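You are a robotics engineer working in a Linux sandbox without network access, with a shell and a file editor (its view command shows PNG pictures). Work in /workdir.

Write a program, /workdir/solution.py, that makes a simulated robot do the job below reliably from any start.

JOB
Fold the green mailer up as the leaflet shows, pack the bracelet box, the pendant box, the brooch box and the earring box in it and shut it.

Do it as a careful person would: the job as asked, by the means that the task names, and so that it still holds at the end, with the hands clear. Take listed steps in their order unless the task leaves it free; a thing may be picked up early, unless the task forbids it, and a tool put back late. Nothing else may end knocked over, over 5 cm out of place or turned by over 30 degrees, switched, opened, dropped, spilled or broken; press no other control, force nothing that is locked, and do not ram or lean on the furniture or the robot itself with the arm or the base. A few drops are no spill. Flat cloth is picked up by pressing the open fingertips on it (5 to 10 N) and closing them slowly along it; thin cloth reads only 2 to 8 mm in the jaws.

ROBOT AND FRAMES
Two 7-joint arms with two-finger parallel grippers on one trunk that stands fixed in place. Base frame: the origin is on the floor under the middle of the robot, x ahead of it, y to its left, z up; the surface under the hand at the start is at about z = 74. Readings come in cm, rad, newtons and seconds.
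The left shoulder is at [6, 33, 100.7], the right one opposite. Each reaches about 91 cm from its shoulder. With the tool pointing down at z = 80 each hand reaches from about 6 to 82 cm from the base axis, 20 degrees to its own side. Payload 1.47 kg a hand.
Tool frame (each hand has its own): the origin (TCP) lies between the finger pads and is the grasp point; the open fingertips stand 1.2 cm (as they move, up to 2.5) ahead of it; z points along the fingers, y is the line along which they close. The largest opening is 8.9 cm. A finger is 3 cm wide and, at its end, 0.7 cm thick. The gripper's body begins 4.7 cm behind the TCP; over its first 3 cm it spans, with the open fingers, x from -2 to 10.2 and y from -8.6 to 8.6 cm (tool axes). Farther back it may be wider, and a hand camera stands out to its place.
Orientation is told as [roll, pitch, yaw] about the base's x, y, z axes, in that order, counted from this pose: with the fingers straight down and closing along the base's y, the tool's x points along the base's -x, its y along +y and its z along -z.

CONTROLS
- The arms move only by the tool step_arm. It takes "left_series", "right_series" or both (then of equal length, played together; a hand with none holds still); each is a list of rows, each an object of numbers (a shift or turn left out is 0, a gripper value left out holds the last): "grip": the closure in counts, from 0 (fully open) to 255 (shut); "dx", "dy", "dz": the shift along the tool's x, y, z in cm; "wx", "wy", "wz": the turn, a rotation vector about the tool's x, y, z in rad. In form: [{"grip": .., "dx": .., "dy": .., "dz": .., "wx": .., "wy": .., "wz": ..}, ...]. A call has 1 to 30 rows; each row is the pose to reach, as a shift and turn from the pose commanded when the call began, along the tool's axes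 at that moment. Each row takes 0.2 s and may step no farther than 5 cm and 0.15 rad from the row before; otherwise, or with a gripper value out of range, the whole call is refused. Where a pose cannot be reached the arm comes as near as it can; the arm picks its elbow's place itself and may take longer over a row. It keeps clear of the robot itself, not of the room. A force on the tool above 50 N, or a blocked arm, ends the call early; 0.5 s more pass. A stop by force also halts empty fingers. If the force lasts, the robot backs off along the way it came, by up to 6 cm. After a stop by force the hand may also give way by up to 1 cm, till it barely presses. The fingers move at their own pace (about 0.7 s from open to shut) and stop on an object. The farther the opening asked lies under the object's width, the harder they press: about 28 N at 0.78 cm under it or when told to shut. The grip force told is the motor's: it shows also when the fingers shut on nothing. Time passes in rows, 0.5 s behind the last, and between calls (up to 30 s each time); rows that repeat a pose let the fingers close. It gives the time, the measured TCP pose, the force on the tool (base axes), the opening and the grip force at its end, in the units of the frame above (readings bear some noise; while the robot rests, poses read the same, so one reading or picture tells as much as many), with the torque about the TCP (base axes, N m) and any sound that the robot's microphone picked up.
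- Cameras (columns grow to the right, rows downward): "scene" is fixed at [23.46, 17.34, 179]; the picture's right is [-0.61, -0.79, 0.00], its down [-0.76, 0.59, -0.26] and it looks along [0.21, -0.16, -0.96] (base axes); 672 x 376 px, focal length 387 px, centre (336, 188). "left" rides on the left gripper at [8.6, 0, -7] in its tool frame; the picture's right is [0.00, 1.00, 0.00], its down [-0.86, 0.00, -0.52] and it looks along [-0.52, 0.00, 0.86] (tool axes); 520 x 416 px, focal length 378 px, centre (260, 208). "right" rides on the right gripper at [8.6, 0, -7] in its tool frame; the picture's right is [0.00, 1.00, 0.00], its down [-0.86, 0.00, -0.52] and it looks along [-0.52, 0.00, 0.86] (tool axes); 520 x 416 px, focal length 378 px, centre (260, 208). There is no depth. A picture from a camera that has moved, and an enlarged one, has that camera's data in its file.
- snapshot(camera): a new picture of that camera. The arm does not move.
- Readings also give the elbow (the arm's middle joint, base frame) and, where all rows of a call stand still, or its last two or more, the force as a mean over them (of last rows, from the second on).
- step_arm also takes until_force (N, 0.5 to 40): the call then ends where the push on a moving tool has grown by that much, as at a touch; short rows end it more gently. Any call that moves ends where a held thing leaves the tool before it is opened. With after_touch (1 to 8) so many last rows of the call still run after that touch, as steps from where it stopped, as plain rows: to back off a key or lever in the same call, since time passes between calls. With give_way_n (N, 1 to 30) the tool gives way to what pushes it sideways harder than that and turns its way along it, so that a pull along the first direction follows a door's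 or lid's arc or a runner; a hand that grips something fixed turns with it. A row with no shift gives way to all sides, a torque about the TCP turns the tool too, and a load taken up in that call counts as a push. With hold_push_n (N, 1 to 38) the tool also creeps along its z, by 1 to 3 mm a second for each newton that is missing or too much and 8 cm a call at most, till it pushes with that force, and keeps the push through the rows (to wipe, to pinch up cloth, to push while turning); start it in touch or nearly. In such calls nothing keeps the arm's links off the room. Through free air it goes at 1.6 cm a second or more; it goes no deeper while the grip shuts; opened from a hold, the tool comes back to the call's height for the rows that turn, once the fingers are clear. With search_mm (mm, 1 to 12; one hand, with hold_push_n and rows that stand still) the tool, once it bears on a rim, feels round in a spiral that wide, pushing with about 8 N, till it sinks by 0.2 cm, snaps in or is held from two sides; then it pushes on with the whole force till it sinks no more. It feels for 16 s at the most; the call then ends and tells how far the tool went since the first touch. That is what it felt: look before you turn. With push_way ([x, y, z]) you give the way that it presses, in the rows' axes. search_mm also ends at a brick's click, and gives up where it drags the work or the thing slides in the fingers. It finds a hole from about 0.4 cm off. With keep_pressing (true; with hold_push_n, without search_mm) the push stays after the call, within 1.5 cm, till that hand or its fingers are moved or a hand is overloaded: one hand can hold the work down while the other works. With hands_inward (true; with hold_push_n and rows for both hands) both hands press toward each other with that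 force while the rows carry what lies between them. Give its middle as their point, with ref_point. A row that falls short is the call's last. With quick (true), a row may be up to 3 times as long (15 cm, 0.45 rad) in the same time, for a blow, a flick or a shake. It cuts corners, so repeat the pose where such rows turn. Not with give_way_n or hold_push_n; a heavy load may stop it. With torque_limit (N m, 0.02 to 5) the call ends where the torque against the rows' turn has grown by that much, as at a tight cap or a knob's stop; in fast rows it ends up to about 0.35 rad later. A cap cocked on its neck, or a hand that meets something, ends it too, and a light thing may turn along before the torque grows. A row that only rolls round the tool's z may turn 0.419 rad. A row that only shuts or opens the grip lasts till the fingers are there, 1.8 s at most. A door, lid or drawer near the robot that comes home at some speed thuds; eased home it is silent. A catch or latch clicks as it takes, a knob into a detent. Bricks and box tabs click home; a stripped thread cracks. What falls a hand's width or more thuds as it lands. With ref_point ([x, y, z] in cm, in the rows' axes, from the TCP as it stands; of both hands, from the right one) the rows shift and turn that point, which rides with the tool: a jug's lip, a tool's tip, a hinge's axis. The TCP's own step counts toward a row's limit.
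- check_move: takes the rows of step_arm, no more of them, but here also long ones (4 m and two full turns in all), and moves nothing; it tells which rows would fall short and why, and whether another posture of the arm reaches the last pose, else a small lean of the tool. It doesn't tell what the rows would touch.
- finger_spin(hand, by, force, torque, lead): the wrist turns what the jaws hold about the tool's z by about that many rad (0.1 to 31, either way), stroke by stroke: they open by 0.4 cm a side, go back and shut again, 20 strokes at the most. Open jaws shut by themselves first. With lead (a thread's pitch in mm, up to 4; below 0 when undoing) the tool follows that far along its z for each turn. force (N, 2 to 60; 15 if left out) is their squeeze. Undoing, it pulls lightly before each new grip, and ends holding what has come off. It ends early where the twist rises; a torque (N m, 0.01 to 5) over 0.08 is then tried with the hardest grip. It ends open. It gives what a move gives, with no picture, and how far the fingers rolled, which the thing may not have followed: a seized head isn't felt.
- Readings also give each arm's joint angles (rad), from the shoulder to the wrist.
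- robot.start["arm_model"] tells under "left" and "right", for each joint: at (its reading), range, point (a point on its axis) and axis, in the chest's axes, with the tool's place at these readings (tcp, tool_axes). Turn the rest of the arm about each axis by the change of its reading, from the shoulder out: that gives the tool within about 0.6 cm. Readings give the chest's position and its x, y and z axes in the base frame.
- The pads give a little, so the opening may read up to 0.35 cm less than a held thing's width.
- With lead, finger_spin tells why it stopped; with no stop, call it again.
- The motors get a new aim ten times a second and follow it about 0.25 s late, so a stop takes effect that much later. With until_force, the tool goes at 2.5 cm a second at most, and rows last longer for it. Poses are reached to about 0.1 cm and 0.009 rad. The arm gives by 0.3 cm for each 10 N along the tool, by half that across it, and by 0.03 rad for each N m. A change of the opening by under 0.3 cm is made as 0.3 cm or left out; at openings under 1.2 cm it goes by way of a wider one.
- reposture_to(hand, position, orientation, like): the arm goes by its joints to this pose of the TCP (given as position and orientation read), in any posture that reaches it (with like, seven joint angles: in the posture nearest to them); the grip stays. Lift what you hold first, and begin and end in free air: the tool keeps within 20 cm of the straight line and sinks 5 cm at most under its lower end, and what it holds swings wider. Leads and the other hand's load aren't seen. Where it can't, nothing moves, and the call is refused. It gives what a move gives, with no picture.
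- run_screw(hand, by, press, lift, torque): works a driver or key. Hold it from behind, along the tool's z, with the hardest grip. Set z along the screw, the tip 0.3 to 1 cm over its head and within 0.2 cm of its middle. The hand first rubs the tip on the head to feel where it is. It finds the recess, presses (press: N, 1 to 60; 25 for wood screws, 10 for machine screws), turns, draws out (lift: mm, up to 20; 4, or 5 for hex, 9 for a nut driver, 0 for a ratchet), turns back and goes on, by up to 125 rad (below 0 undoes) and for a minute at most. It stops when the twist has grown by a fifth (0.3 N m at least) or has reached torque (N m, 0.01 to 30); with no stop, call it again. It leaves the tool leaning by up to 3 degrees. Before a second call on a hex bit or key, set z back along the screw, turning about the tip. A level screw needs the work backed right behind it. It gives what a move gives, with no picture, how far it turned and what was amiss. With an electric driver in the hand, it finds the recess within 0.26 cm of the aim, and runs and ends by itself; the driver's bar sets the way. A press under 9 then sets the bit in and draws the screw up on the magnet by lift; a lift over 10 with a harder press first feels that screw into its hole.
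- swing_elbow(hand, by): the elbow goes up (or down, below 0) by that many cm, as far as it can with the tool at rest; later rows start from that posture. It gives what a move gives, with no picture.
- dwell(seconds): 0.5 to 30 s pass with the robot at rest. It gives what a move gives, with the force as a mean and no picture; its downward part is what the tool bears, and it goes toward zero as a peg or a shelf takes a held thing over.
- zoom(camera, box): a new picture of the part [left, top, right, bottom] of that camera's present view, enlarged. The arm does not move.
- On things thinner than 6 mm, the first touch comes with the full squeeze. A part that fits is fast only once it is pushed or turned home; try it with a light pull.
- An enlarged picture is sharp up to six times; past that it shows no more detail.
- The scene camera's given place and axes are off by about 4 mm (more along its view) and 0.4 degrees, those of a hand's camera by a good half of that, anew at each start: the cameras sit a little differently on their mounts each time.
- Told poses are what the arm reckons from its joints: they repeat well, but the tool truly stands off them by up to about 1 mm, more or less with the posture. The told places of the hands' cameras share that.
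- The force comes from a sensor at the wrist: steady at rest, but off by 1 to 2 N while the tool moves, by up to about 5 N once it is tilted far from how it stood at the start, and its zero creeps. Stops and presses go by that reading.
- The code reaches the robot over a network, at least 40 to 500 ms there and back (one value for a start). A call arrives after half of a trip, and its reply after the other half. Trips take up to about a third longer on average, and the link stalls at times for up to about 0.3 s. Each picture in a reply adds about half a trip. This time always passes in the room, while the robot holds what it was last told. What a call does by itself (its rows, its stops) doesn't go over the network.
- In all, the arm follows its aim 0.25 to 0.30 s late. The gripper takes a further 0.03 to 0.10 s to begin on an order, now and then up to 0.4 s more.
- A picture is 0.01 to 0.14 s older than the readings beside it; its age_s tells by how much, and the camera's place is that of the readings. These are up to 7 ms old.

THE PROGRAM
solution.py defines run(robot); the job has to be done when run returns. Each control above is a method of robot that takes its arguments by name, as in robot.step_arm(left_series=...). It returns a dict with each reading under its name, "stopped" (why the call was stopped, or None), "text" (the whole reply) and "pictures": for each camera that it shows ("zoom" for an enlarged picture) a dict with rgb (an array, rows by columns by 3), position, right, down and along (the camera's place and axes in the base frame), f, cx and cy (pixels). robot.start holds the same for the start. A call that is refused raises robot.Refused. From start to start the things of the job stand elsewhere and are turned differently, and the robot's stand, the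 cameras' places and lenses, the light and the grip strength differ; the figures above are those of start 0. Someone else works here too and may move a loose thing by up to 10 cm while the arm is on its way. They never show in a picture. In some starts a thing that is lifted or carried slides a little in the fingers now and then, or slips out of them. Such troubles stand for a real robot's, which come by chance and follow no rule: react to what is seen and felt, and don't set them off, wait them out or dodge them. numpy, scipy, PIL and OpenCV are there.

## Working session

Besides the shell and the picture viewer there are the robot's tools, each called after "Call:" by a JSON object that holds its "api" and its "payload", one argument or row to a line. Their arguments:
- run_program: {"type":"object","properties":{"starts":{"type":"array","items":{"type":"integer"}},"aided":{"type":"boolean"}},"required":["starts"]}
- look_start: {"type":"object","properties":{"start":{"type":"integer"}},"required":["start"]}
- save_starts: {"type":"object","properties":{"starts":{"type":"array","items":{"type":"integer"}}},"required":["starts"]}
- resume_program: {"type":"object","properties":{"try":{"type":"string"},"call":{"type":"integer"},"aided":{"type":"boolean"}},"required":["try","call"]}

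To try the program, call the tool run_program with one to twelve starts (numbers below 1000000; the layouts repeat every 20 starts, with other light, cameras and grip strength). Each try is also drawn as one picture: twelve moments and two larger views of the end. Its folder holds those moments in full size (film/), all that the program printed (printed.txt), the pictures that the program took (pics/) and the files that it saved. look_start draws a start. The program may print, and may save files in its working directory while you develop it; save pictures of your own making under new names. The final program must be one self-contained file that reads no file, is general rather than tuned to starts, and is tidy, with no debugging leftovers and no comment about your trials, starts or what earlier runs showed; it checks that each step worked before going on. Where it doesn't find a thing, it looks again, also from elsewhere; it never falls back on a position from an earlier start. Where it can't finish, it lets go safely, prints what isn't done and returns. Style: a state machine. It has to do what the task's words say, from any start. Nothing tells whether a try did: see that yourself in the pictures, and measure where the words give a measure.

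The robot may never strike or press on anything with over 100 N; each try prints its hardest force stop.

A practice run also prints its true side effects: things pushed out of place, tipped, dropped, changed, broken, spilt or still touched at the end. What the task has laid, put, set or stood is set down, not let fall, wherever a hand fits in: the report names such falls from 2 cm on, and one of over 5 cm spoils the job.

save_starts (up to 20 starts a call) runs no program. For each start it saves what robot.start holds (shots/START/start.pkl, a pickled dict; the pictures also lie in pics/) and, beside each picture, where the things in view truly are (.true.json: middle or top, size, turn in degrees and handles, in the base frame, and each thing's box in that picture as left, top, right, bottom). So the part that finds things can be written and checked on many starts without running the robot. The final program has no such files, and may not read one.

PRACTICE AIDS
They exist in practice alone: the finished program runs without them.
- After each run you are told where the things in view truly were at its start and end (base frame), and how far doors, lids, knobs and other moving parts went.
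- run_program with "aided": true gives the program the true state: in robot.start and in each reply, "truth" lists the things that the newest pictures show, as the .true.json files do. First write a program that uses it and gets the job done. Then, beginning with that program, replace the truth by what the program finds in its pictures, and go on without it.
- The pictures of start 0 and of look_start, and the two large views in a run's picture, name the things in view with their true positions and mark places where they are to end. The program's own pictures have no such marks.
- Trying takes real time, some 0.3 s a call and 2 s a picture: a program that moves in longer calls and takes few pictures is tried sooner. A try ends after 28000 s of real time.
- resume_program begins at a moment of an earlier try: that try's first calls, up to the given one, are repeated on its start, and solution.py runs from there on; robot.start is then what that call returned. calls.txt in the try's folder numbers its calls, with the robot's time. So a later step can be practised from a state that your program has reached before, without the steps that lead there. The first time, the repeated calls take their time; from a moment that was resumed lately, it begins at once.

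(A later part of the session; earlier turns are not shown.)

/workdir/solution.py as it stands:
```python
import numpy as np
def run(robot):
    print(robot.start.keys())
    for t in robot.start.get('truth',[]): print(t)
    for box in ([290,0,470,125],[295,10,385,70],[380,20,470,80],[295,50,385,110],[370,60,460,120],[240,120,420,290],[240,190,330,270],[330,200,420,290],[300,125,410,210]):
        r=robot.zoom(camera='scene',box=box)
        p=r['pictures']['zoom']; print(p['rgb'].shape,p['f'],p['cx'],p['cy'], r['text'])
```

Call:
{"api": "run_program", "payload": {
  "starts": [4],
  "aided": true
}}

```text
start 4: the program ran to its end; ended at 2 s after 9 calls; force stops 0; side effects: none; picture: runs/002_start4/film.png
truly, at the start (base frame, cm): green mailer middle [31.3, -7.6, 74.1], turned -98.0 degrees; bracelet box middle [55.4, 17.9, 74.8], turned -92.0 degrees; green mailer inside top [31.7, -7.6, 74.3], turned -98.0 degrees; pendant box middle [39.9, -31.6, 74.8], turned -60.0 degrees; brooch box middle [49.7, -42.8, 74.8], turned -119.0 degrees; earring box middle [41.6, 22.4, 74.8], turned 85.0 degrees; green mailer left lid wing middle [49.8, 0.8, 74.1], turned to 0.0 degrees (shut 90.0, open 0.0); green mailer left back ear middle [41.3, 3.1, 74.1], turned to 0.0 degrees (shut 90.0, open 0.0); green mailer left inner wall middle [34.0, 11.6, 74.1], turned to 0.0 degrees (shut 90.0, open 0.0); green mailer right lid wing middle [46.7, -20.7, 74.1], turned to 0.0 degrees (shut 90.0, open 0.0); green mailer left wall top middle [33.5, 8.4, 74.1], turned to 0.0 degrees (shut 90.0, open 0.0); green mailer left outer wall middle [33.1, 5.1, 74.1], turned to -0.0 degrees (shut 90.0, open 0.0); green mailer right back ear middle [38.0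, -20.6, 74.1], turned to 0.0 degrees (shut 90.0, open 0.0); green mailer tuck flap middle [56.2, -11.1, 74.1], turned to -0.0 degrees (shut 90.0, open 0.0); green mailer lid middle [48.2, -9.9, 74.1], turned to -0.0 degrees (shut 90.0, open 0.0); green mailer back wall middle [39.8, -8.8, 74.1], turned to -0.0 degrees (shut 90.0, open 0.0)
truly, at the end (base frame, cm): green mailer middle [31.3, -7.6, 74.1], turned -98.0 degrees; bracelet box middle [55.4, 17.9, 74.8], turned -92.0 degrees; green mailer inside top [31.7, -7.6, 74.3], turned -98.0 degrees; pendant box middle [39.9, -31.6, 74.8], turned -60.0 degrees; brooch box middle [49.7, -42.8, 74.8], turned -119.0 degrees; earring box middle [41.6, 22.4, 74.8], turned 85.0 degrees; green mailer left lid wing middle [49.8, 0.8, 74.1], turned to 0.0 degrees (shut 90.0, open 0.0); green mailer left back ear middle [41.3, 3.1, 74.1], turned to 0.0 degrees (shut 90.0, open 0.0); green mailer left inner wall middle [34.0, 11.6, 74.1], turned to 0.0 degrees (shut 90.0, open 0.0); green mailer right lid wing middle [46.7, -20.7, 74.1], turned to 0.0 degrees (shut 90.0, open 0.0); green mailer left wall top middle [33.5, 8.4, 74.1], turned to 0.0 degrees (shut 90.0, open 0.0); green mailer left outer wall middle [33.1, 5.1, 74.1], turned to -0.0 degrees (shut 90.0, open 0.0); green mailer right back ear middle [38.0, -20.6, 74.1], turned to 0.0 degrees (shut 90.0, open 0.0); green mailer tuck flap middle [56.2, -11.1, 74.1], turned to -0.0 degrees (shut 90.0, open 0.0); green mailer lid middle [48.2, -9.9, 74.1], turned to -0.0 degrees (shut 90.0, open 0.0); green mailer back wall middle [39.8, -8.8, 74.1], turned to -0.0 degrees (shut 90.0, open 0.0)
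truly, parts that move: green mailer left lid wing turns from 90 (shut) to 0 (open) degrees: 0 at the start, 0 to 0 on the way, 0 at the end; green mailer left back ear turns from 90 (shut) to 0 (open) degrees: 0 at the start, 0 to 0 on the way, 0 at the end; green mailer left inner wall turns from 90 (shut) to 0 (open) degrees: 0 at the start, 0 to 0 on the way, 0 at the end; green mailer right lid wing turns from 90 (shut) to 0 (open) degrees: 0 at the start, 0 to 0 on the way, 0 at the end; green mailer left wall top turns from 90 (shut) to 0 (open) degrees: 0 at the start, 0 to 0 on the way, 0 at the end; green mailer left outer wall turns from 90 (shut) to 0 (open) degrees: -0 at the start, -0 to -0 on the way, -0 at the end; green mailer right back ear turns from 90 (shut) to 0 (open) degrees: 0 at the start, 0 to 0 on the way, 0 at the end; green mailer tuck flap turns from 90 (shut) to 0 (open) degrees: -0 at the start, -0 to -0 on the way, -0 at the end
en mailer left back ear', 'centre': [41.3, 3.1, 74.1], 'handles': [[41.2, 5.1, 74.1]], 'moves': 'turns', 'axis': [0.99, -0.14, 0.0], 'pivot': [41.2, 0.6, 74.1], 'now': 0.0, 'shut_open': [90.0, 0.0]}
{'name': 'green mailer left inner wall', 'centre': [34.0, 11.6, 74.1], 'handles': [[34.3, 13.7, 74.1]], 'moves': 'turns', 'axis': [0.99, -0.14, 0.0], 'pivot': [33.6, 8.7, 74.1], 'now': 0.0, 'shut_open': [90.0, 0.0]}
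{'name': 'green mailer right lid wing', 'centre': [46.7, -20.7, 74.1], 'handles': [[47.6, -22.9, 74.1]], 'moves': 'turns', 'axis': [-0.99, 0.14, 0.0], 'pivot': [46.8, -18.5, 74.1], 'now': 0.0, 'shut_open': [90.0, 0.0]}
{'name': 'green mailer left wall top', 'centre': [33.5, 8.4, 74.1], 'moves': 'turns', 'axis': [0.99, -0.14, 0.0], 'pivot': [33.5, 8.0, 74.1], 'now': 0.0, 'shut_open': [90.0, 0.0]}
{'name': 'green mailer left outer wall', 'centre': [33.1, 5.1, 74.1], 'moves': 'turns', 'axis': [0.99, -0.14, 0.0], 'pivot': [32.7, 2.2, 74.1], 'now': -0.0, 'shut_open': [90.0, 0.0]}
{'name': 'green mailer right back ear', 'centre': [38.0, -20.6, 74.1], 'handles': [[37.3, -22.5, 74.1]], 'moves': 'turns', 'axis': [-0.99, 0.14, 0.0], 'pivot': [38.6, -18.2, 74.1], 'now': 0.0, 'shut_open': [90.0, 0.0]}
{'name': 'green mailer tuck flap', 'centre': [56.2, -11.1, 74.1], 'handles': [[58.0, -11.3, 74.1]], 'moves': 'turns', 'axis': [-0.14, -0.99, 0.0], 'pivot': [53.6, -10.7, 74.1], 'now': -0.0, 'shut_open': [90.0, 0.0]}
{'name': 'green mailer lid', 'centre': [48.2, -9.9, 74.1], 'moves': 'turns', 'axis': [-0.14, -0.99, 0.0], 'pivot': [42.7, -9.2, 74.1], 'now': -0.0, 'shut_open': [90.0, 0.0]}
{'name': 'green mailer back wall', 'centre': [39.8, -8.8, 74.1], 'moves': 'turns', 'axis': [-0.14, -0.99, 0.0], 'pivot': [36.9, -8.4, 74.1], 'now': -0.0, 'shut_open': [90.0, 0.0]}
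(376, 672, 3) 1553.7 203.6 565.5 3.01 times; it has an f, cx and cy of its own
(376, 672, 3) 3236.9 310.9 1115.5 6.27 times; it has an f, cx and cy of its own
(376, 672, 3) 3236.9 -221.7 1052.8 6.27 times; it has an f, cx and cy of its own
(376, 672, 3) 3236.9 310.9 864.8 6.27 times; it has an f, cx and cy of its own
(376, 672, 3) 3236.9 -159.1 802.1 6.27 times; it has an f, cx and cy of its own
(376, 672, 3) 1142.4 349.3 150.4 2.21 times; it has an f, cx and cy of its own
(376, 672, 3) 2427.7 575.7 -9.4 4.70 times; it has an f, cx and cy of its own
(376, 672, 3) 2157.9 173.1 -50.1 4.18 times; it has an f, cx and cy of its own
(376, 672, 3) 2284.9 252.0 278.7 4.42 times; it has an f, cx and cy of its own
```

```bash
cd /workdir; ls runs/002_start4 runs/002_start4/*; cat runs/002_start4/calls.txt; head -c 3000 runs/002_start4/printed.txt
```

```text
runs/002_start4/calls.txt
runs/002_start4/film.png
runs/002_start4/printed.txt
runs/002_start4/solution.py

runs/002_start4:
calls.txt
film
film.png
pics
printed.txt
solution.py

runs/002_start4/film:
00_0s.png
01_0s.png
02_0s.png
03_0s.png
04_0s.png
05_0s.png
06_2s.png
07_2s.png
08_2s.png
09_2s.png
10_2s.png
11_2s.png

runs/002_start4/pics:
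000_left.json
000_left.png
000_right.json
000_right.png
000_scene.json
000_scene.png
001_zoom.json
001_zoom.png
002_zoom.json
002_zoom.png
003_zoom.json
003_zoom.png
004_zoom.json
004_zoom.png
005_zoom.json
005_zoom.png
006_zoom.json
006_zoom.png
007_zoom.json
007_zoom.png
008_zoom.json
008_zoom.png
009_zoom.json
009_zoom.png
1 0.1 s zoom
2 0.3 s zoom
3 0.5 s zoom
4 0.7 s zoom
5 0.9 s zoom
6 1.1 s zoom
7 1.2 s zoom
8 1.4 s zoom
9 1.6 s zoom
dict_keys(['stopped', 'text', 'time_s', 'left_position', 'left_orientation', 'left_ft_force', 'left_torque', 'left_gripper_width', 'left_grip_force', 'left_joint angles', 'left_elbow', 'right_position', 'right_orientation', 'right_ft_force', 'right_torque', 'right_gripper_width', 'right_grip_force', 'right_joint angles', 'right_elbow', 'chest position', 'chest axes', 'truth', 'pictures', 'arm_model'])
{'name': 'green mailer', 'centre': [31.3, -7.6, 74.1], 'size': [19.6, 11.3, 0.3], 'yaw': -98.0, 'tilt': 0, 'foot_top_z': [74.0, 74.3]}
{'name': 'bracelet box', 'centre': [55.4, 17.9, 74.8], 'size': [11.0, 4.0, 1.7], 'yaw': -92.0, 'tilt': 0, 'foot_top_z': [74.0, 75.7]}
{'name': 'green mailer inside', 'top': [31.7, -7.6, 74.3], 'size': [15.2, 8.6], 'yaw': -98.0}
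{'name': 'pendant box', 'centre': [39.9, -31.6, 74.8], 'size': [6.2, 4.4, 1.7], 'yaw': -60.0, 'tilt': 0, 'foot_top_z': [74.0, 75.7]}
{'name': 'brooch box', 'centre': [49.7, -42.8, 74.8], 'size': [5.2, 4.2, 1.7], 'yaw': -119.0, 'tilt': 0, 'foot_top_z': [74.0, 75.7]}
{'name': 'earring box', 'centre': [41.6, 22.4, 74.8], 'size': [4.4, 4.4, 1.7], 'yaw': 85.0, 'tilt': 0, 'foot_top_z': [74.0, 75.7]}
{'name': 'green mailer left lid wing', 'centre': [49.8, 0.8, 74.1], 'handles': [[51.2, 2.7, 74.1]], 'moves': 'turns', 'axis': [0.99, -0.14, 0.0], 'pivot': [49.2, -1.3, 74.1], 'now': 0.0, 'shut_open': [90.0, 0.0]}
{'name': 'green mailer left back ear', 'centre': [41.3, 3.1, 74.1], 'handles': [[41.2, 5.1, 74.1]], 'moves': 'turns', 'axis': [0.99, -0.14, 0.0], 'pivot': [41.2, 0.6, 74.1], 'now': 0.0, 'shut_open': [90.0, 0.0]}
{'name': 'green mailer left inner wall', 'centre': [34.0, 11.6, 74.1], 'handles': [[34.3, 13.7, 74.1]], 'moves': 'turns', 'axis': [0.99, -0.14, 0.0], 'pivot': [33.6, 8.7, 74.1], 'now': 0.0, 'shut_open': [90.0, 0.0]}
{'name': 'green mailer right lid wing', 'centre': [46.7, -20.7, 74.1], 'handles': [[47.6, -22.9, 74.1]], 'moves': 'turns', 'axis': [-0.99, 0.14, 0.0], 'pivot': [46.8, -18.5, 74.1], 'now': 0.0, 'shut_open': [90.0, 0.0]}
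{'name': 'green mailer left wall top', 'centre': [33.5, 8.4, 74.1], 'moves': 'turns', 'axis': [0.99, -0.14, 0.0], 'pivot': [33.5, 8.0, 74.1], 'now': 0.0, 'shut_open': [90.0, 0.0]}
{'name': 'green mailer left outer wall', 'centre': [33.1, 5.1, 74.1], 'moves': 'turns', 'axis': [0.99, -0.14, 0.0], 'pivot': [32.7, 2.2, 74.1], 'now': -0.0, 'shut_open': [90.0, 0.0]}
{'name': 'green mailer right back ear', 'centre': [38.0, -20.6, 74.1], 'handles': [[37.3, -22.5, 74.1]], 'moves': 'turns', 'axis': [-0.99, 0.14, 0.0], 'pivot': [38.6, -18.2, 74.1], 'now': 0.0, 'shut_open': [90.0, 0.0]}
{'name': 'green mailer tuck flap', 'centre': [56.2, -11.1, 74.1], 'handles': [[58.0, -11.3, 74.1]], 'moves': 'turns', 'axis': [-0.14, -0.99, 0.0], 'pivot': [53.6, -10.7, 74.1], 'now': -0.0, 'shut_open': [90.0, 0.0]}
{'name': 'green mailer lid', 'centre': [48.2, -9.9, 74.1], 'moves': 'turns', 'axis': [-0.14, -0.99, 0.0], 'pivot': [42.7, -9.2, 74.1], 'now': -0.0, 'shut_open': [90.0, 0.0]}
{'n
```

```bash
cd /workdir; cat > mont.py <<'EOF'
import sys
from PIL import Image, ImageDraw
def mont(out, files, cols=2, scale=1.0):
    ims=[Image.open(f).convert('RGB') for f in files]
    w=max(i.width for i in ims); h=max(i.height for i in ims)
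    w=int(w*scale);h=int(h*scale)
    rows=(len(ims)+cols-1)//cols
    W=Image.new('RGB',(w*cols,h*rows))
    for k,(i,f) in enumerate(zip(ims,files)):
        i=i.resize((int(i.width*scale),int(i.height*scale)),Image.LANCZOS)
        ImageDraw.Draw(i).text((3,3),f.split('/')[-1][:-4],fill=(255,0,0))
        W.paste(i,((k%cols)*w,(k//cols)*h))
    W.save(out)
if __name__=='__main__':
    mont(sys.argv[1],sys.argv[4:],int(sys.argv[2]),float(sys.argv[3]))
EOF
python3 mont.py v/a.png 2 1 runs/002_start4/pics/00[2-5]_zoom.png; python3 mont.py v/b.png 2 1 runs/002_start4/pics/00[6-9]_zoom.png
```

```text
(no output)
```

View /workdir/v/a.png

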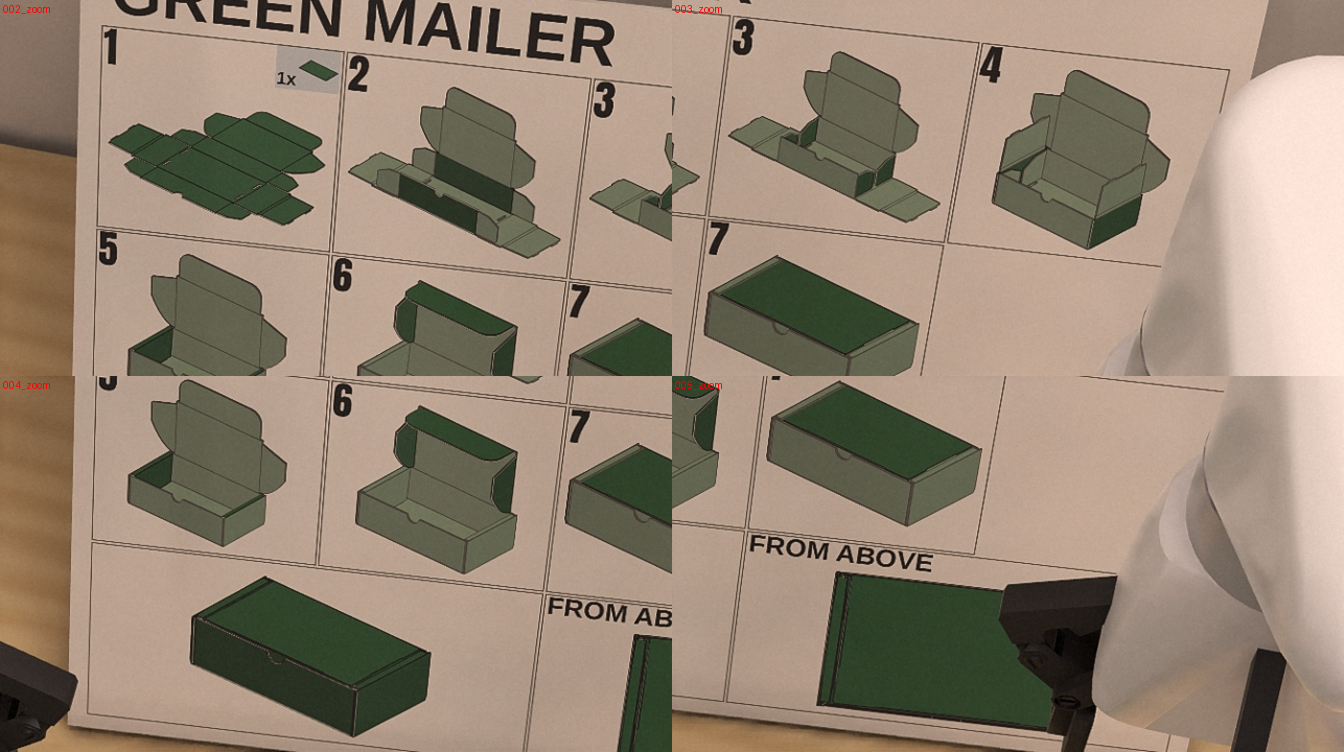

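View /workdir/v/b.png

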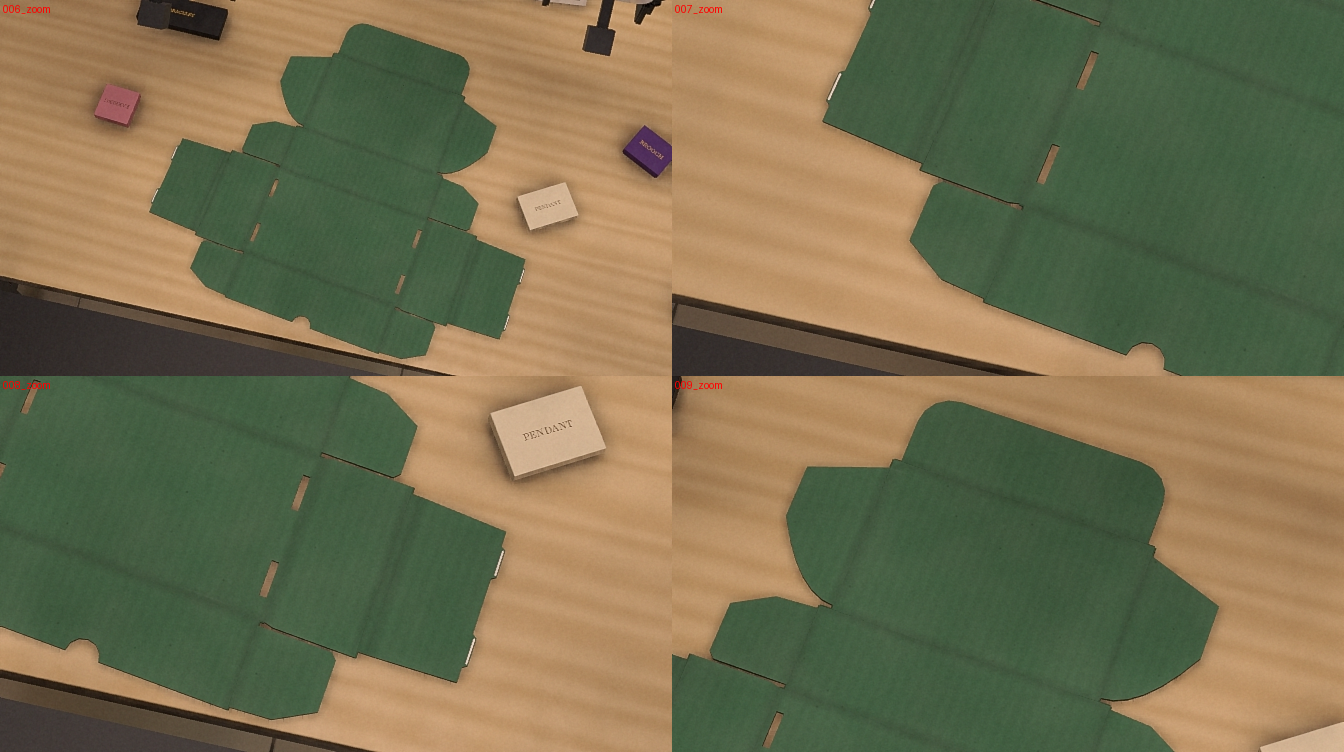

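View /workdir/runs/002_start4/film.png

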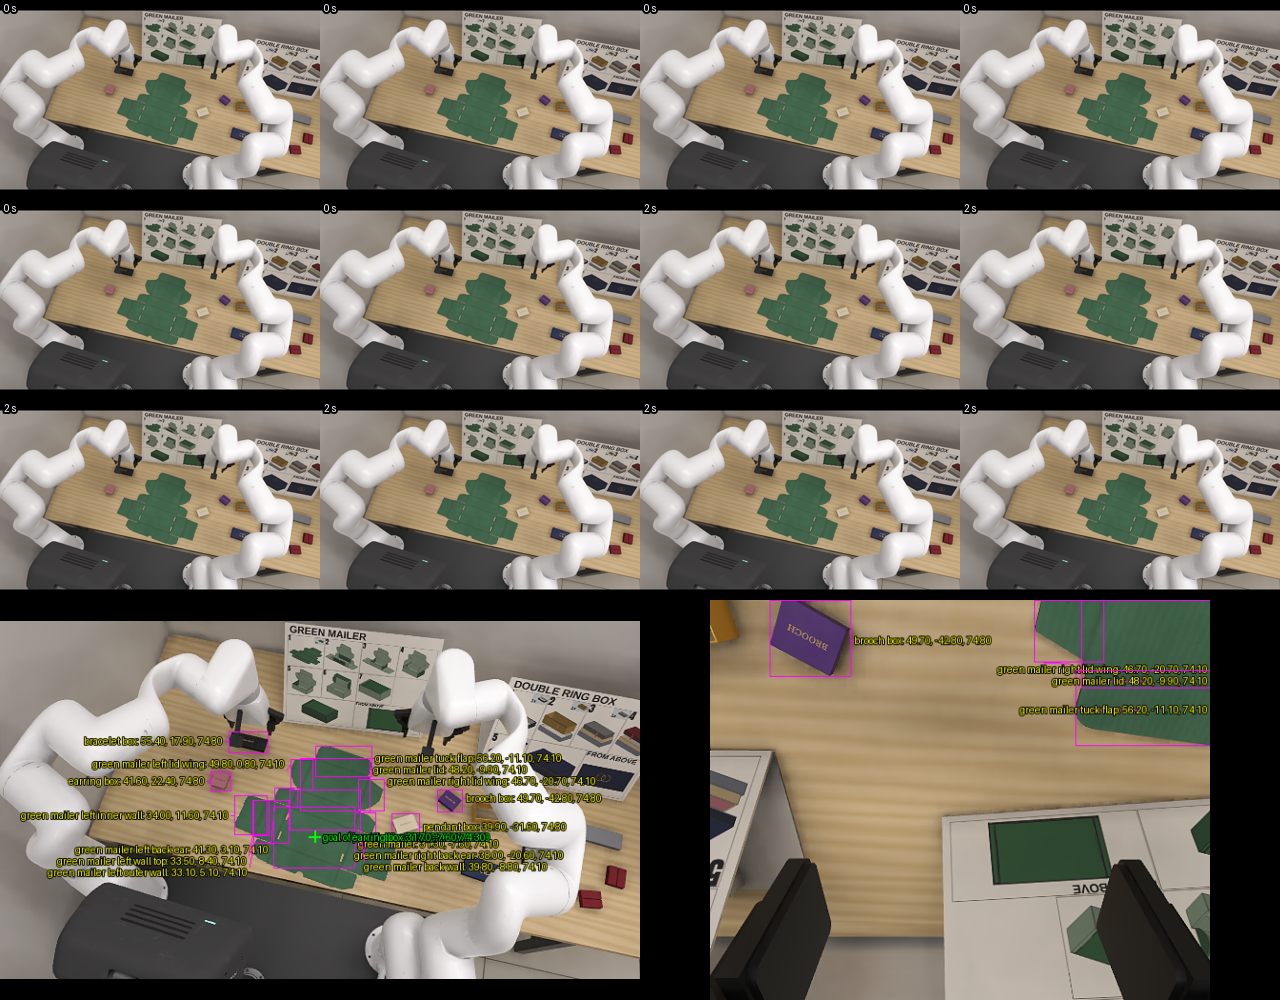

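```bash
cd /workdir; mkdir -p src; cat > src/lib0.py <<'EOF'
import numpy as np, math, time
from scipy.spatial.transform import Rotation as Rot
np.set_printoptions(precision=2, suppress=True, linewidth=200)
R0=np.diag([-1.,1.,-1.])
rad=math.radians
def V(*a): return np.array(a,float)
def Rx(d): return Rot.from_euler('x',d,degrees=True).as_matrix()
def Ry(d): return Rot.from_euler('y',d,degrees=True).as_matrix()
def Rz(d): return Rot.from_euler('z',d,degrees=True).as_matrix()
def tip_ahead(grip):
    a=rad(40.15)-0.85*grip/255
    return 1.2+5.5*math.cos(a)-4.204
def opening(grip):
    a=rad(40.15)-0.85*grip/255
    return 2*(3.5+5.5*math.sin(a)-2.6)
class Bot:
    def __init__(s,robot):
        s.r=robot; s.last=robot.start; s.cmd={}; s.grip={}; s.truth={}; s.n=0
        for h in('left','right'):
            s.sync(h); s.grip[h]=None
        s.note(robot.start)
    def note(s,r):
        for t in r.get('truth',[]) or []: s.truth[t['name']]=t
    def meas(s,h):
        return np.array(s.last[h+'_position']), Rot.from_euler('xyz',s.last[h+'_orientation']).as_matrix()@R0
    def sync(s,h): s.cmd[h]=s.meas(h)
    def force(s,h): return np.array(s.last[h+'_ft_force'])
    def go(s,left=None,right=None,step=4.0,turn=0.13,**kw):
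        ways={h:w for h,w in(('left',left),('right',right)) if w}
        n=max(len(w) for w in ways.values())
        cur={h:s.cmd[h] for h in ways}; rows={h:[] for h in ways}
        for i in range(n):
            seg={};k=1
            for h,w in ways.items():
                wp=w[min(i,len(w)-1)]; p,R=wp[0],wp[1]; g=wp[2] if len(wp)>2 else None
                rv=Rot.from_matrix(cur[h][1].T@R).as_rotvec()
                k=max(k,math.ceil(np.linalg.norm(p-cur[h][0])/step-1e-6),math.ceil(np.linalg.norm(rv)/turn-1e-6))
                seg[h]=(p,R,rv,g)
            for h,(p,R,rv,g) in seg.items():
                for j in range(1,k+1):
                    rows[h].append((cur[h][0]+(p-cur[h][0])*j/k,cur[h][1]@Rot.from_rotvec(rv*j/k).as_matrix(),g))
                cur[h]=(p,R)
        N=len(next(iter(rows.values()))); i=0
        while i<N:
            m=min(30,N-i)
            for h in ways:
                while np.linalg.norm(Rot.from_matrix(s.cmd[h][1].T@rows[h][i+m-1][1]).as_rotvec())>2.9: m-=1
            args={}
            for h in ways:
                p0,Q=s.cmd[h]; ser=[]
                for p,R,g in rows[h][i:i+m]:
                    d=Q.T@(p-p0); w=Rot.from_matrix(Q.T@R).as_rotvec()
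                    row=dict(dx=d[0],dy=d[1],dz=d[2],wx=w[0],wy=w[1],wz=w[2])
                    row={k:round(float(v),5) for k,v in row.items()}
                    if g is not None: row['grip']=float(g); s.grip[h]=g
                    ser.append(row)
                args[h+'_series']=ser
            r=s.r.step_arm(**args,**kw); s.last=r; s.note(r); s.n+=1
            if r['stopped'] or 'hold_push_n' in kw or 'give_way_n' in kw:
                for h in ways: s.sync(h)
                if r['stopped']: return r
            else:
                for h in ways: s.cmd[h]=rows[h][i+m-1][:2]
            i+=m
        return r
    def look(s,cam='scene'):
        r=s.r.snapshot(camera=cam); s.note(r); return r
    def ang(s):
        return ' '.join('%s=%.0f'%(''.join(w[0] for w in n.split()[2:]) if len(n.split())>3 else n.split()[2],t['now']) for n,t in sorted(s.truth.items()) if 'now' in t and n.startswith('green'))
class Frame:
    def __init__(s,x,y,yaw,z=74.): s.o=V(x,y,z); s.R=Rz(yaw); s.yaw=yaw
    def P(s,x,y,z): return s.o+s.R@V(x,y,z)
    def loc(s,p): return s.R.T@(np.array(p)-s.o)
    def tip(s,p,R,g=255):
        R=s.R@R@R0
        return (s.P(*p)-R[:,2]*tip_ahead(g),R,g)
def frame_true(b):
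    t=b.truth['green mailer']; return Frame(t['centre'][0],t['centre'][1],t['yaw']+90)
EOF
cat > src/e1.py <<'EOF'
def run(robot):
    b=Bot(robot); F=frame_true(b); I=np.eye(3)
    t=time.time()
    r=b.go(left=[F.tip((0,7,8),I,255)],right=[F.tip((-14,-7,8),I,255)])
    print(r['text'],r.keys(),time.time()-t, list(r['pictures'].keys()) if 'pictures' in r else None)
    r=b.go(left=[F.tip((0,7,1.5),I,255)],right=[F.tip((-14,-7,1.5),I,255)])
    print(r['text'],time.time()-t)
    r=b.go(left=[F.tip((0,7,-.5),I,255)],step=0.1,until_force=2)
    print(r['text'],time.time()-t)
    r=b.go(right=[F.tip((-14,-7,-.5),I,255)],step=0.1,until_force=2)
    print(r['text'],time.time()-t)
    r=robot.dwell(seconds=1); print(r['text'])
    r=b.look(); print(r['text'],b.ang())
EOF
cat src/lib0.py src/e1.py > solution.py
```

```text
(no output)
```

Call:
{"api": "run_program", "payload": {
  "starts": [18],
  "aided": true
}}

```text
start 18: the program ran to its end; ended at 13 s after 6 calls; force stops 0; side effects: mailer is still touched; picture: runs/003_start18/film.png
truly, at the start (base frame, cm): green mailer middle [40.9, 2.6, 74.1], turned -90.0 degrees; bracelet box middle [55.2, 19.9, 74.8], turned 167.0 degrees; green mailer inside top [41.3, 2.6, 74.3], turned -90.0 degrees; pendant box middle [33.6, -35.7, 74.8], turned -130.0 degrees; brooch box middle [65.1, -29.6, 74.8], turned 153.0 degrees; earring box middle [62.6, 28.1, 74.8], turned -103.0 degrees; green mailer left wall top middle [40.9, 18.7, 74.1], turned to 0.0 degrees (shut 90.0, open 0.0); green mailer left inner wall middle [41.0, 21.9, 74.1], turned to 0.0 degrees (shut 90.0, open 0.0); green mailer left outer wall middle [40.9, 15.4, 74.1], turned to -0.0 degrees (shut 90.0, open 0.0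); green mailer left back ear middle [49.4, 14.6, 74.1], turned to 0.0 degrees (shut 90.0, open 0.0); green mailer left front ear middle [32.5, 14.6, 74.1], turned to -0.0 degrees (shut 90.0, open 0.0); green mailer right inner wall middle [40.8, -16.7, 74.1], turned to 0.0 degrees (shut 90.0, open 0.0); green mailer right wall top middle [40.8, -13.5, 74.1], turned to 0.0 degrees (shut 90.0, open 0.0); green mailer left lid wing middle [58.1, 13.4, 74.1], turned to 0.0 degrees (shut 90.0, open 0.0); green mailer right outer wall middle [40.9, -10.2, 74.1], turned to -0.0 degrees (shut 90.0, open 0.0); green mailer back wall middle [49.5, 2.6, 74.1], turned to -0.0 degrees (shut 90.0, open 0.0)
truly, at the end (base frame, cm): green mailer middle [40.9, 2.6, 74.1], turned -90.0 degrees; bracelet box middle [55.2, 19.9, 74.8], turned 167.0 degrees; green mailer inside top [41.3, 2.6, 74.3], turned -90.0 degrees; pendant box middle [33.6, -35.7, 74.8], turned -130.0 degrees; brooch box middle [65.1, -29.6, 74.8], turned 153.0 degrees; earring box middle [62.6, 28.1, 74.8], turned -103.0 degrees; green mailer left outer wall middle [40.9, 15.4, 74.1], turned to -0.0 degrees (shut 90.0, open 0.0); green mailer right front ear middle [32.4, -9.3, 74.2], turned to -0.0 degrees (shut 90.0, open 0.0); green mailer front wall middle [32.3, 2.6, 74.2], turned to 0.0 degrees (shut 90.0, open 0.0); green mailer left wall top middle [41.0, 18.7, 74.1], turned to -0.0 degrees (shut 90.0, open 0.0); green mailer left front ear middle [32.5, 14.6, 74.2], turned to 0.0 degrees (shut 90.0, open 0.0); green mailer left back ear middle [49.4, 14.6, 74.2], turned to 0.0 degrees (shut 90.0, open 0.0); green mailer back wall middle [49.5, 2.6, 74.1], turned to -0.0 degrees (shut 90.0, open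 0.0); green mailer left inner wall middle [41.0, 21.9, 74.1], turned to 0.0 degrees (shut 90.0, open 0.0); green mailer right outer wall middle [40.9, -10.2, 74.1], turned to -0.0 degrees (shut 90.0, open 0.0); green mailer right wall top middle [40.8, -13.5, 74.1], turned to 0.0 degrees (shut 90.0, open 0.0)
truly, parts that move: green mailer left wall top turns from 90 (shut) to 0 (open) degrees: 0 at the start, 0 to 0 on the way, -0 at the end; green mailer left inner wall turns from 90 (shut) to 0 (open) degrees: 0 at the start, 0 to 0 on the way, 0 at the end; green mailer left outer wall turns from 90 (shut) to 0 (open) degrees: -0 at the start, -0 to -0 on the way, -0 at the end; green mailer left back ear turns from 90 (shut) to 0 (open) degrees: 0 at the start, 0 to 0 on the way, 0 at the end; green mailer left front ear turns from 90 (shut) to 0 (open) degrees: -0 at the start, -0 to -0 on the way, 0 at the end; green mailer right inner wall turns from 90 (shut) to 0 (open) degrees: 0 at the start, 0 to 0 on the way, 0 at the end; green mailer right wall top turns from 90 (shut) to 0 (open) degrees: 0 at the start, 0 to 0 on the way, 0 at the end; green mailer left lid wing turns from 90 (shut) to 0 (open) degrees: 0 at the start, 0 to 0 on the way, 0 at the end
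33, 2.431, 0.065, 0.489, -2.597]
left_elbow: [15.1, 25.8, 128.11]
right_position: [26.91, -4.39, 77.93]
right_orientation: [-0.002, 0.0, -0.002]
right_ft_force: [0.0, 0.0, 0.1]
right_torque: [0.01, 0.01, 0.0]
right_gripper_width: 0.0
right_grip_force: 17.9
right_joint angles: [1.656, 0.023, -0.71, 2.665, 0.03, 0.461, -2.222]
right_elbow: [9.0, -28.12, 129.9]
left joints allow a turn about the tool's z of: [0.524, -6.283]
chest position: [-0.0, -0.0, 100.68]
chest axes: [[1.0, 0.0, 0.0], [0.0, 1.0, 0.0], [0.0, 0.0, 1.0]]
stopped in row 14 (left hand): the force on the tool changed by as much as was asked; the commanded pose now lies on the row's line, as far along as the tool got 5.354032516479492
time_s: 11.0
left_position: [40.92, 9.63, 76.74]
left_orientation: [0.0, 0.002, 0.002]
left_ft_force: [0.3, -0.4, 0.5]
left_torque: [0.05, 0.04, 0.0]
left_gripper_width: 0.0
left_grip_force: 20.9
left_joint angles: [0.73, 0.227, -0.133, 2.431, 0.065, 0.489, -2.597]
left_elbow: [15.1, 25.8, 128.11]
right_position: [26.89, -4.4, 76.43]
right_orientation: [-0.002, 0.0, -0.002]
right_ft_force: [0.0, 0.1, 0.5]
right_torque: [-0.01, 0.0, 0.0]
right_gripper_width: 0.0
right_grip_force: 17.8
right_joint angles: [1.644, 0.091, -0.679, 2.667, 0.14, 0.41, -2.302]
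right_elbow: [8.79, -26.02, 129.51]
right joints allow a turn about the tool's z of: [6.109, -0.698]
chest position: [-0.0, -0.0, 100.68]
chest axes: [[1.0, 0.0, 0.0], [0.0, 1.0, 0.0], [0.0, 0.0, 1.0]]
stopped in row 18 (right hand): the force on the tool changed by as much as was asked; the commanded pose now lies on the row's line, as far along as the tool got 10.674712657928467
time_s: 12.5
left_position: [40.92, 9.63, 76.74]
left_orientation: [0.0, 0.002, 0.002]
left_ft_force: [0.1, -0.3, 0.5]
left_mean force: [0.15, -0.39, 0.56]
left_torque: [0.05, 0.01, 0.0]
left_gripper_width: 0.0
left_grip_force: 20.9
left_joint angles: [0.73, 0.227, -0.133, 2.431, 0.065, 0.49, -2.597]
left_elbow: [15.1, 25.8, 128.11]
right_position: [26.89, -4.4, 76.43]
right_orientation: [-0.002, 0.0, -0.002]
right_ft_force: [0.1, -0.1, 0.4]
right_mean force: [-0.03, 0.01, 0.38]
right_torque: [0.02, 0.02, 0.0]
right_gripper_width: 0.0
right_grip_force: 17.7
right_joint angles: [1.644, 0.091, -0.679, 2.667, 0.14, 0.41, -2.302]
right_elbow: [8.81, -26.1, 129.49]
chest position: [-0.0, -0.0, 100.68]
chest axes: [[1.0, 0.0, 0.0], [0.0, 1.0, 0.0], [0.0, 0.0, 1.0]]
taken bw=-0 fw=0 lbe=0 lfe=0 liw=0 llw=0 low=-0 lwt=-0 rfe=-0 riw=0 row=-0 rwt=0
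```

```bash
cd /workdir; grep -v "joint angles\|elbow\|chest\|torque\|grip_force" runs/003_start18/printed.txt | head -42; ls runs/003_start18/pics; cat runs/003_start18/calls.txt
```

```text
time_s: 2.5
left_position: [40.88, 9.56, 84.45]
left_orientation: [0.002, 0.003, 0.002]
left_ft_force: [0.2, 0.0, -0.1]
left_gripper_width: 0.0
right_position: [26.89, -4.45, 84.41]
right_orientation: [-0.003, 0.0, -0.002]
right_ft_force: [-0.1, 0.1, 0.2]
right_gripper_width: 0.0
left joints allow a turn about the tool's z of: [0.349, -5.585]
right joints allow a turn about the tool's z of: [5.236, -1.571]
time_s: 3.5
left_position: [40.92, 9.6, 77.95]
left_orientation: [0.002, 0.003, 0.002]
left_ft_force: [0.5, -0.2, 0.0]
left_gripper_width: 0.0
right_position: [26.92, -4.4, 77.91]
right_orientation: [-0.003, 0.002, -0.002]
right_ft_force: [0.1, 0.1, 0.2]
right_gripper_width: 0.0
left joints allow a turn about the tool's z of: [0.524, -6.283]
right joints allow a turn about the tool's z of: [5.236, -0.698]
time_s: 6.9
left_position: [40.92, 9.63, 76.74]
left_orientation: [0.002, 0.002, 0.002]
left_ft_force: [0.3, -0.4, 0.6]
left_gripper_width: 0.0
right_position: [26.91, -4.39, 77.93]
right_orientation: [-0.002, 0.0, -0.002]
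right_ft_force: [0.0, 0.0, 0.1]
right_gripper_width: 0.0
left joints allow a turn about the tool's z of: [0.524, -6.283]
stopped in row 14 (left hand): the force on the tool changed by as much as was asked; the commanded pose now lies on the row's line, as far along as the tool got 5.354032516479492
time_s: 11.0
left_position: [40.92, 9.63, 76.74]
left_orientation: [0.0, 0.002, 0.002]
left_ft_force: [0.3, -0.4, 0.5]
left_gripper_width: 0.0
right_position: [26.89, -4.4, 76.43]
right_orientation: [-0.002, 0.0, -0.002]
right_ft_force: [0.0, 0.1, 0.5]
right_gripper_width: 0.0
000_left.json
000_left.png
000_right.json
000_right.png
000_scene.json
000_scene.png
008_scene.json
008_scene.png
1 2.5 s step_arm
2 3.5 s step_arm
3 6.9 s step_arm
4 11.0 s step_arm
5 12.5 s dwell
6 12.6 s snapshot
```

View /workdir/runs/003_start18/film.png

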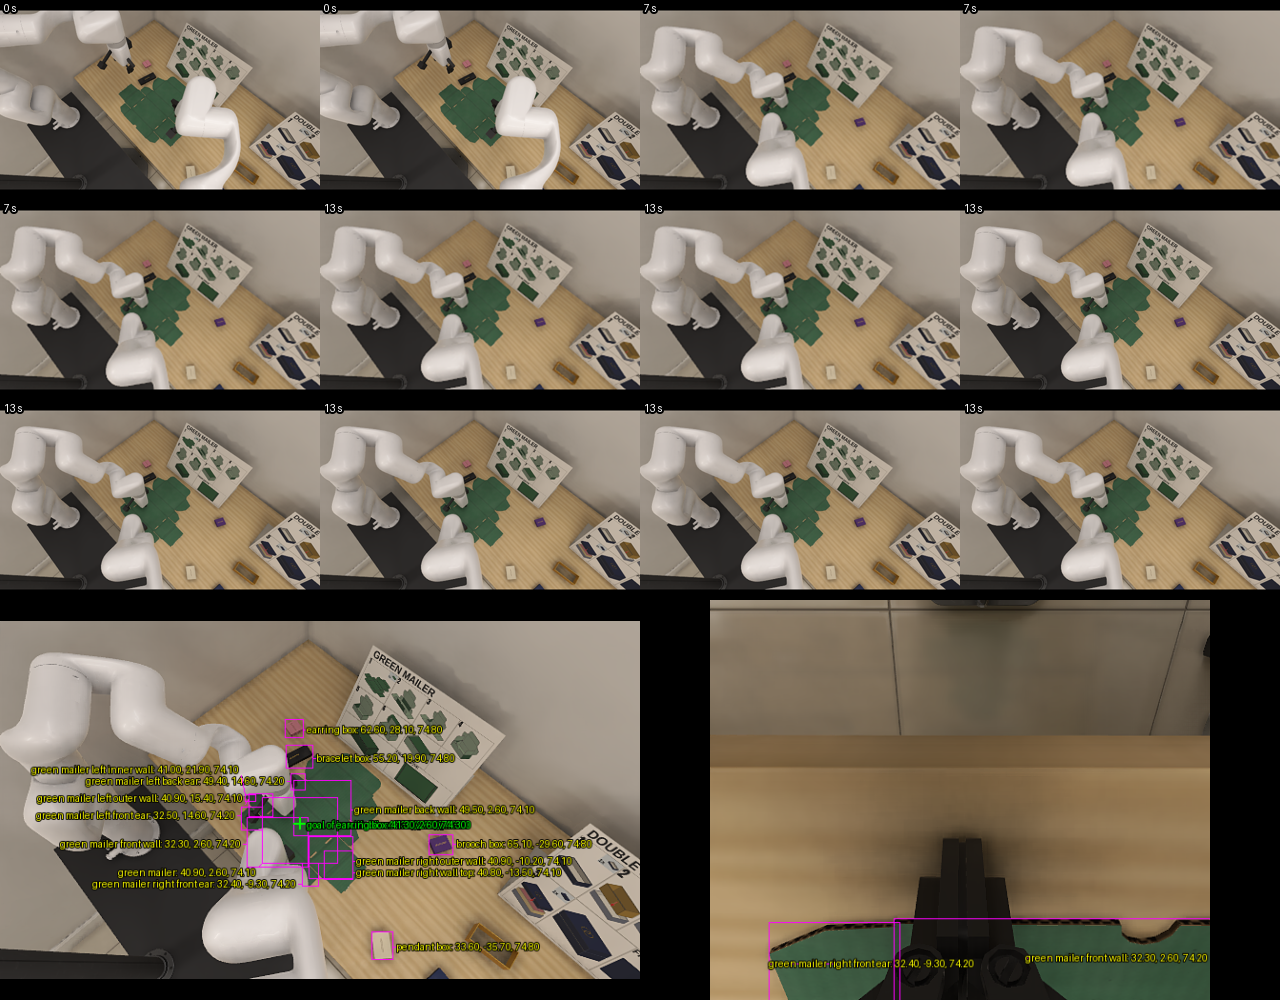

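```bash
cd /workdir; cat >> src/lib0.py <<'EOF'
LOG=open('log.txt','w')
def log(*a): print(*a,file=LOG,flush=True)
def st(b,F,h,tag=''):
    p,R=b.meas(h); g=b.grip[h] or 0
    log(tag,h[0],'tip',F.loc(p+R[:,2]*tip_ahead(g)),'F',F.R.T@b.force(h),'w',b.last[h+'_gripper_width'],(b.last['stopped'] or '')[:60])
def S(d): return math.sin(rad(d))
def C(d): return math.cos(rad(d))
I=np.eye(3)
EOF
cat > src/e2.py <<'EOF'
def run(robot):
    b=Bot(robot); F=frame_true(b)
    b.go(left=[F.tip((0,7,8),I,255),F.tip((0,7,.8),I,255)],right=[F.tip((-14,-7,8),I,255),F.tip((-14,-7,.5),I,255)])
    b.go(left=[F.tip((0,7,-.2),I,255)],right=[F.tip((-14,-7,.05),I,255)],step=0.2); st(b,F,'left'); st(b,F,'right')
    b.go(right=[F.tip((-12,-7,.05),I,255)],step=0.1,until_force=3); st(b,F,'right','touch'); st(b,F,'left')
    x0=F.loc(b.meas('right')[0])[0]; L=5.85
    for a in (0,3,6,10,15,20,30,40):
        r=b.go(right=[F.tip((x0+0.12+L*(1-C(a)),-7,.05+L*S(a)),I,255)],step=0.2); st(b,F,'right',a); log(b.ang())
    b.look('right'); b.look('left')
    for x,z in ((-10.5,3.0),(-9.5,3.0),(-8.5,3.5),(-7.6,4),(-9,4),(-11,4),(-7,4),(-6,4),(-5,4),(-7,4),(-9,4),(-11,4)):
        r=b.go(right=[F.tip((x,-7,z),I,255)],step=0.4); st(b,F,'right');b.look('left'); log(b.ang())
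    robot.dwell(seconds=20); b.look('left'); log(b.ang()); log(b.truth['green mailer'])
EOF
cat src/lib0.py src/e2.py > solution.py
```

```text
(no output)
```

Call:
{"api": "run_program", "payload": {
  "starts": [18],
  "aided": true
}}

```text
start 18: the program ran to its end; ended at 57 s after 39 calls; force stops 0; side effects: mailer is still touched; picture: runs/004_start18/film.png
truly, at the start (base frame, cm): green mailer middle [40.9, 2.6, 74.1], turned -90.0 degrees; bracelet box middle [55.2, 19.9, 74.8], turned 167.0 degrees; green mailer inside top [41.3, 2.6, 74.3], turned -90.0 degrees; pendant box middle [33.6, -35.7, 74.8], turned -130.0 degrees; brooch box middle [65.1, -29.6, 74.8], turned 153.0 degrees; earring box middle [62.6, 28.1, 74.8], turned -103.0 degrees; green mailer left wall top middle [40.9, 18.7, 74.1], turned to 0.0 degrees (shut 90.0, open 0.0); green mailer left inner wall middle [41.0, 21.9, 74.1], turned to 0.0 degrees (shut 90.0, open 0.0); green mailer left outer wall middle [40.9, 15.4, 74.1], turned to -0.0 degrees (shut 90.0, open 0.0); green mailer left back ear middle [49.4, 14.6, 74.1], turned to 0.0 degrees (shut 90.0, open 0.0); green mailer left front ear middle [32.5, 14.6, 74.1], turned to -0.0 degrees (shut 90.0, open 0.0); green mailer right inner wall middle [40.8, -16.7, 74.1], turned to 0.0 degrees (shut 90.0, open 0.0); green mailer right wall top middle [40.8, -13.5, 74.1], turned to 0.0 degrees (shut 90.0, open 0.0); green mailer left lid wing middle [58.1, 13.4, 74.1], turned to 0.0 degrees (shut 90.0, open 0.0); green mailer right outer wall middle [40.9, -10.2, 74.1], turned to -0.0 degrees (shut 90.0, open 0.0); green mailer back wall middle [49.5, 2.6, 74.1], turned to -0.0 degrees (shut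 90.0, open 0.0)
truly, at the end (base frame, cm): green mailer middle [41.1, 2.6, 74.1], turned -89.0 degrees; bracelet box middle [55.2, 19.9, 74.8], turned 167.0 degrees; green mailer inside top [41.5, 2.6, 74.3], turned -89.0 degrees; pendant box middle [33.6, -35.7, 74.8], turned -130.0 degrees; brooch box middle [65.1, -29.6, 74.8], turned 153.0 degrees; earring box middle [62.6, 28.1, 74.8], turned -103.0 degrees; green mailer left outer wall middle [41.0, 15.4, 74.2], turned to 0.0 degrees (shut 90.0, open 0.0); green mailer right front ear middle [32.7, -9.5, 74.2], turned to 0.0 degrees (shut 90.0, open 0.0); green mailer left wall top middle [40.9, 18.7, 74.2], turned to -0.0 degrees (shut 90.0, open 0.0); green mailer front wall middle [32.5, 2.5, 74.1], turned to -0.0 degrees (shut 90.0, open 0.0); green mailer left front ear middle [32.5, 14.5, 74.2], turned to 0.0 degrees (shut 90.0, open 0.0); green mailer left back ear middle [49.5, 14.7, 74.2], turned to 0.0 degrees (shut 90.0, open 0.0); green mailer back wall middle [49.7, 2.7, 74.1], turned to -0.0 degrees (shut 90.0, open 0.0); green mailer left inner wall middle [40.9, 21.9, 74.2], turned to -0.0 degrees (shut 90.0, open 0.0); green mailer right outer wall middle [41.2, -10.2, 74.1], turned to -0.0 degrees (shut 90.0, open 0.0); green mailer right wall top middle [41.2, -13.5, 74.1], turned to 0.0 degrees (shut 90.0, open 0.0)
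truly, parts that move: green mailer left wall top turns from 90 (shut) to 0 (open) degrees: 0 at the start, 0 to 0 on the way, -0 at the end; green mailer left inner wall turns from 90 (shut) to 0 (open) degrees: 0 at the start, 0 to 0 on the way, -0 at the end; green mailer left outer wall turns from 90 (shut) to 0 (open) degrees: -0 at the start, -0 to -0 on the way, 0 at the end; green mailer left back ear turns from 90 (shut) to 0 (open) degrees: 0 at the start, 0 to 0 on the way, 0 at the end; green mailer left front ear turns from 90 (shut) to 0 (open) degrees: -0 at the start, -0 to -0 on the way, 0 at the end; green mailer right inner wall turns from 90 (shut) to 0 (open) degrees: 0 at the start, 0 to 0 on the way, 0 at the end; green mailer right wall top turns from 90 (shut) to 0 (open) degrees: 0 at the start, 0 to 0 on the way, 0 at the end; green mailer left lid wing turns from 90 (shut) to 0 (open) degrees: 0 at the start, 0 to 0 on the way, 0 at the end
```

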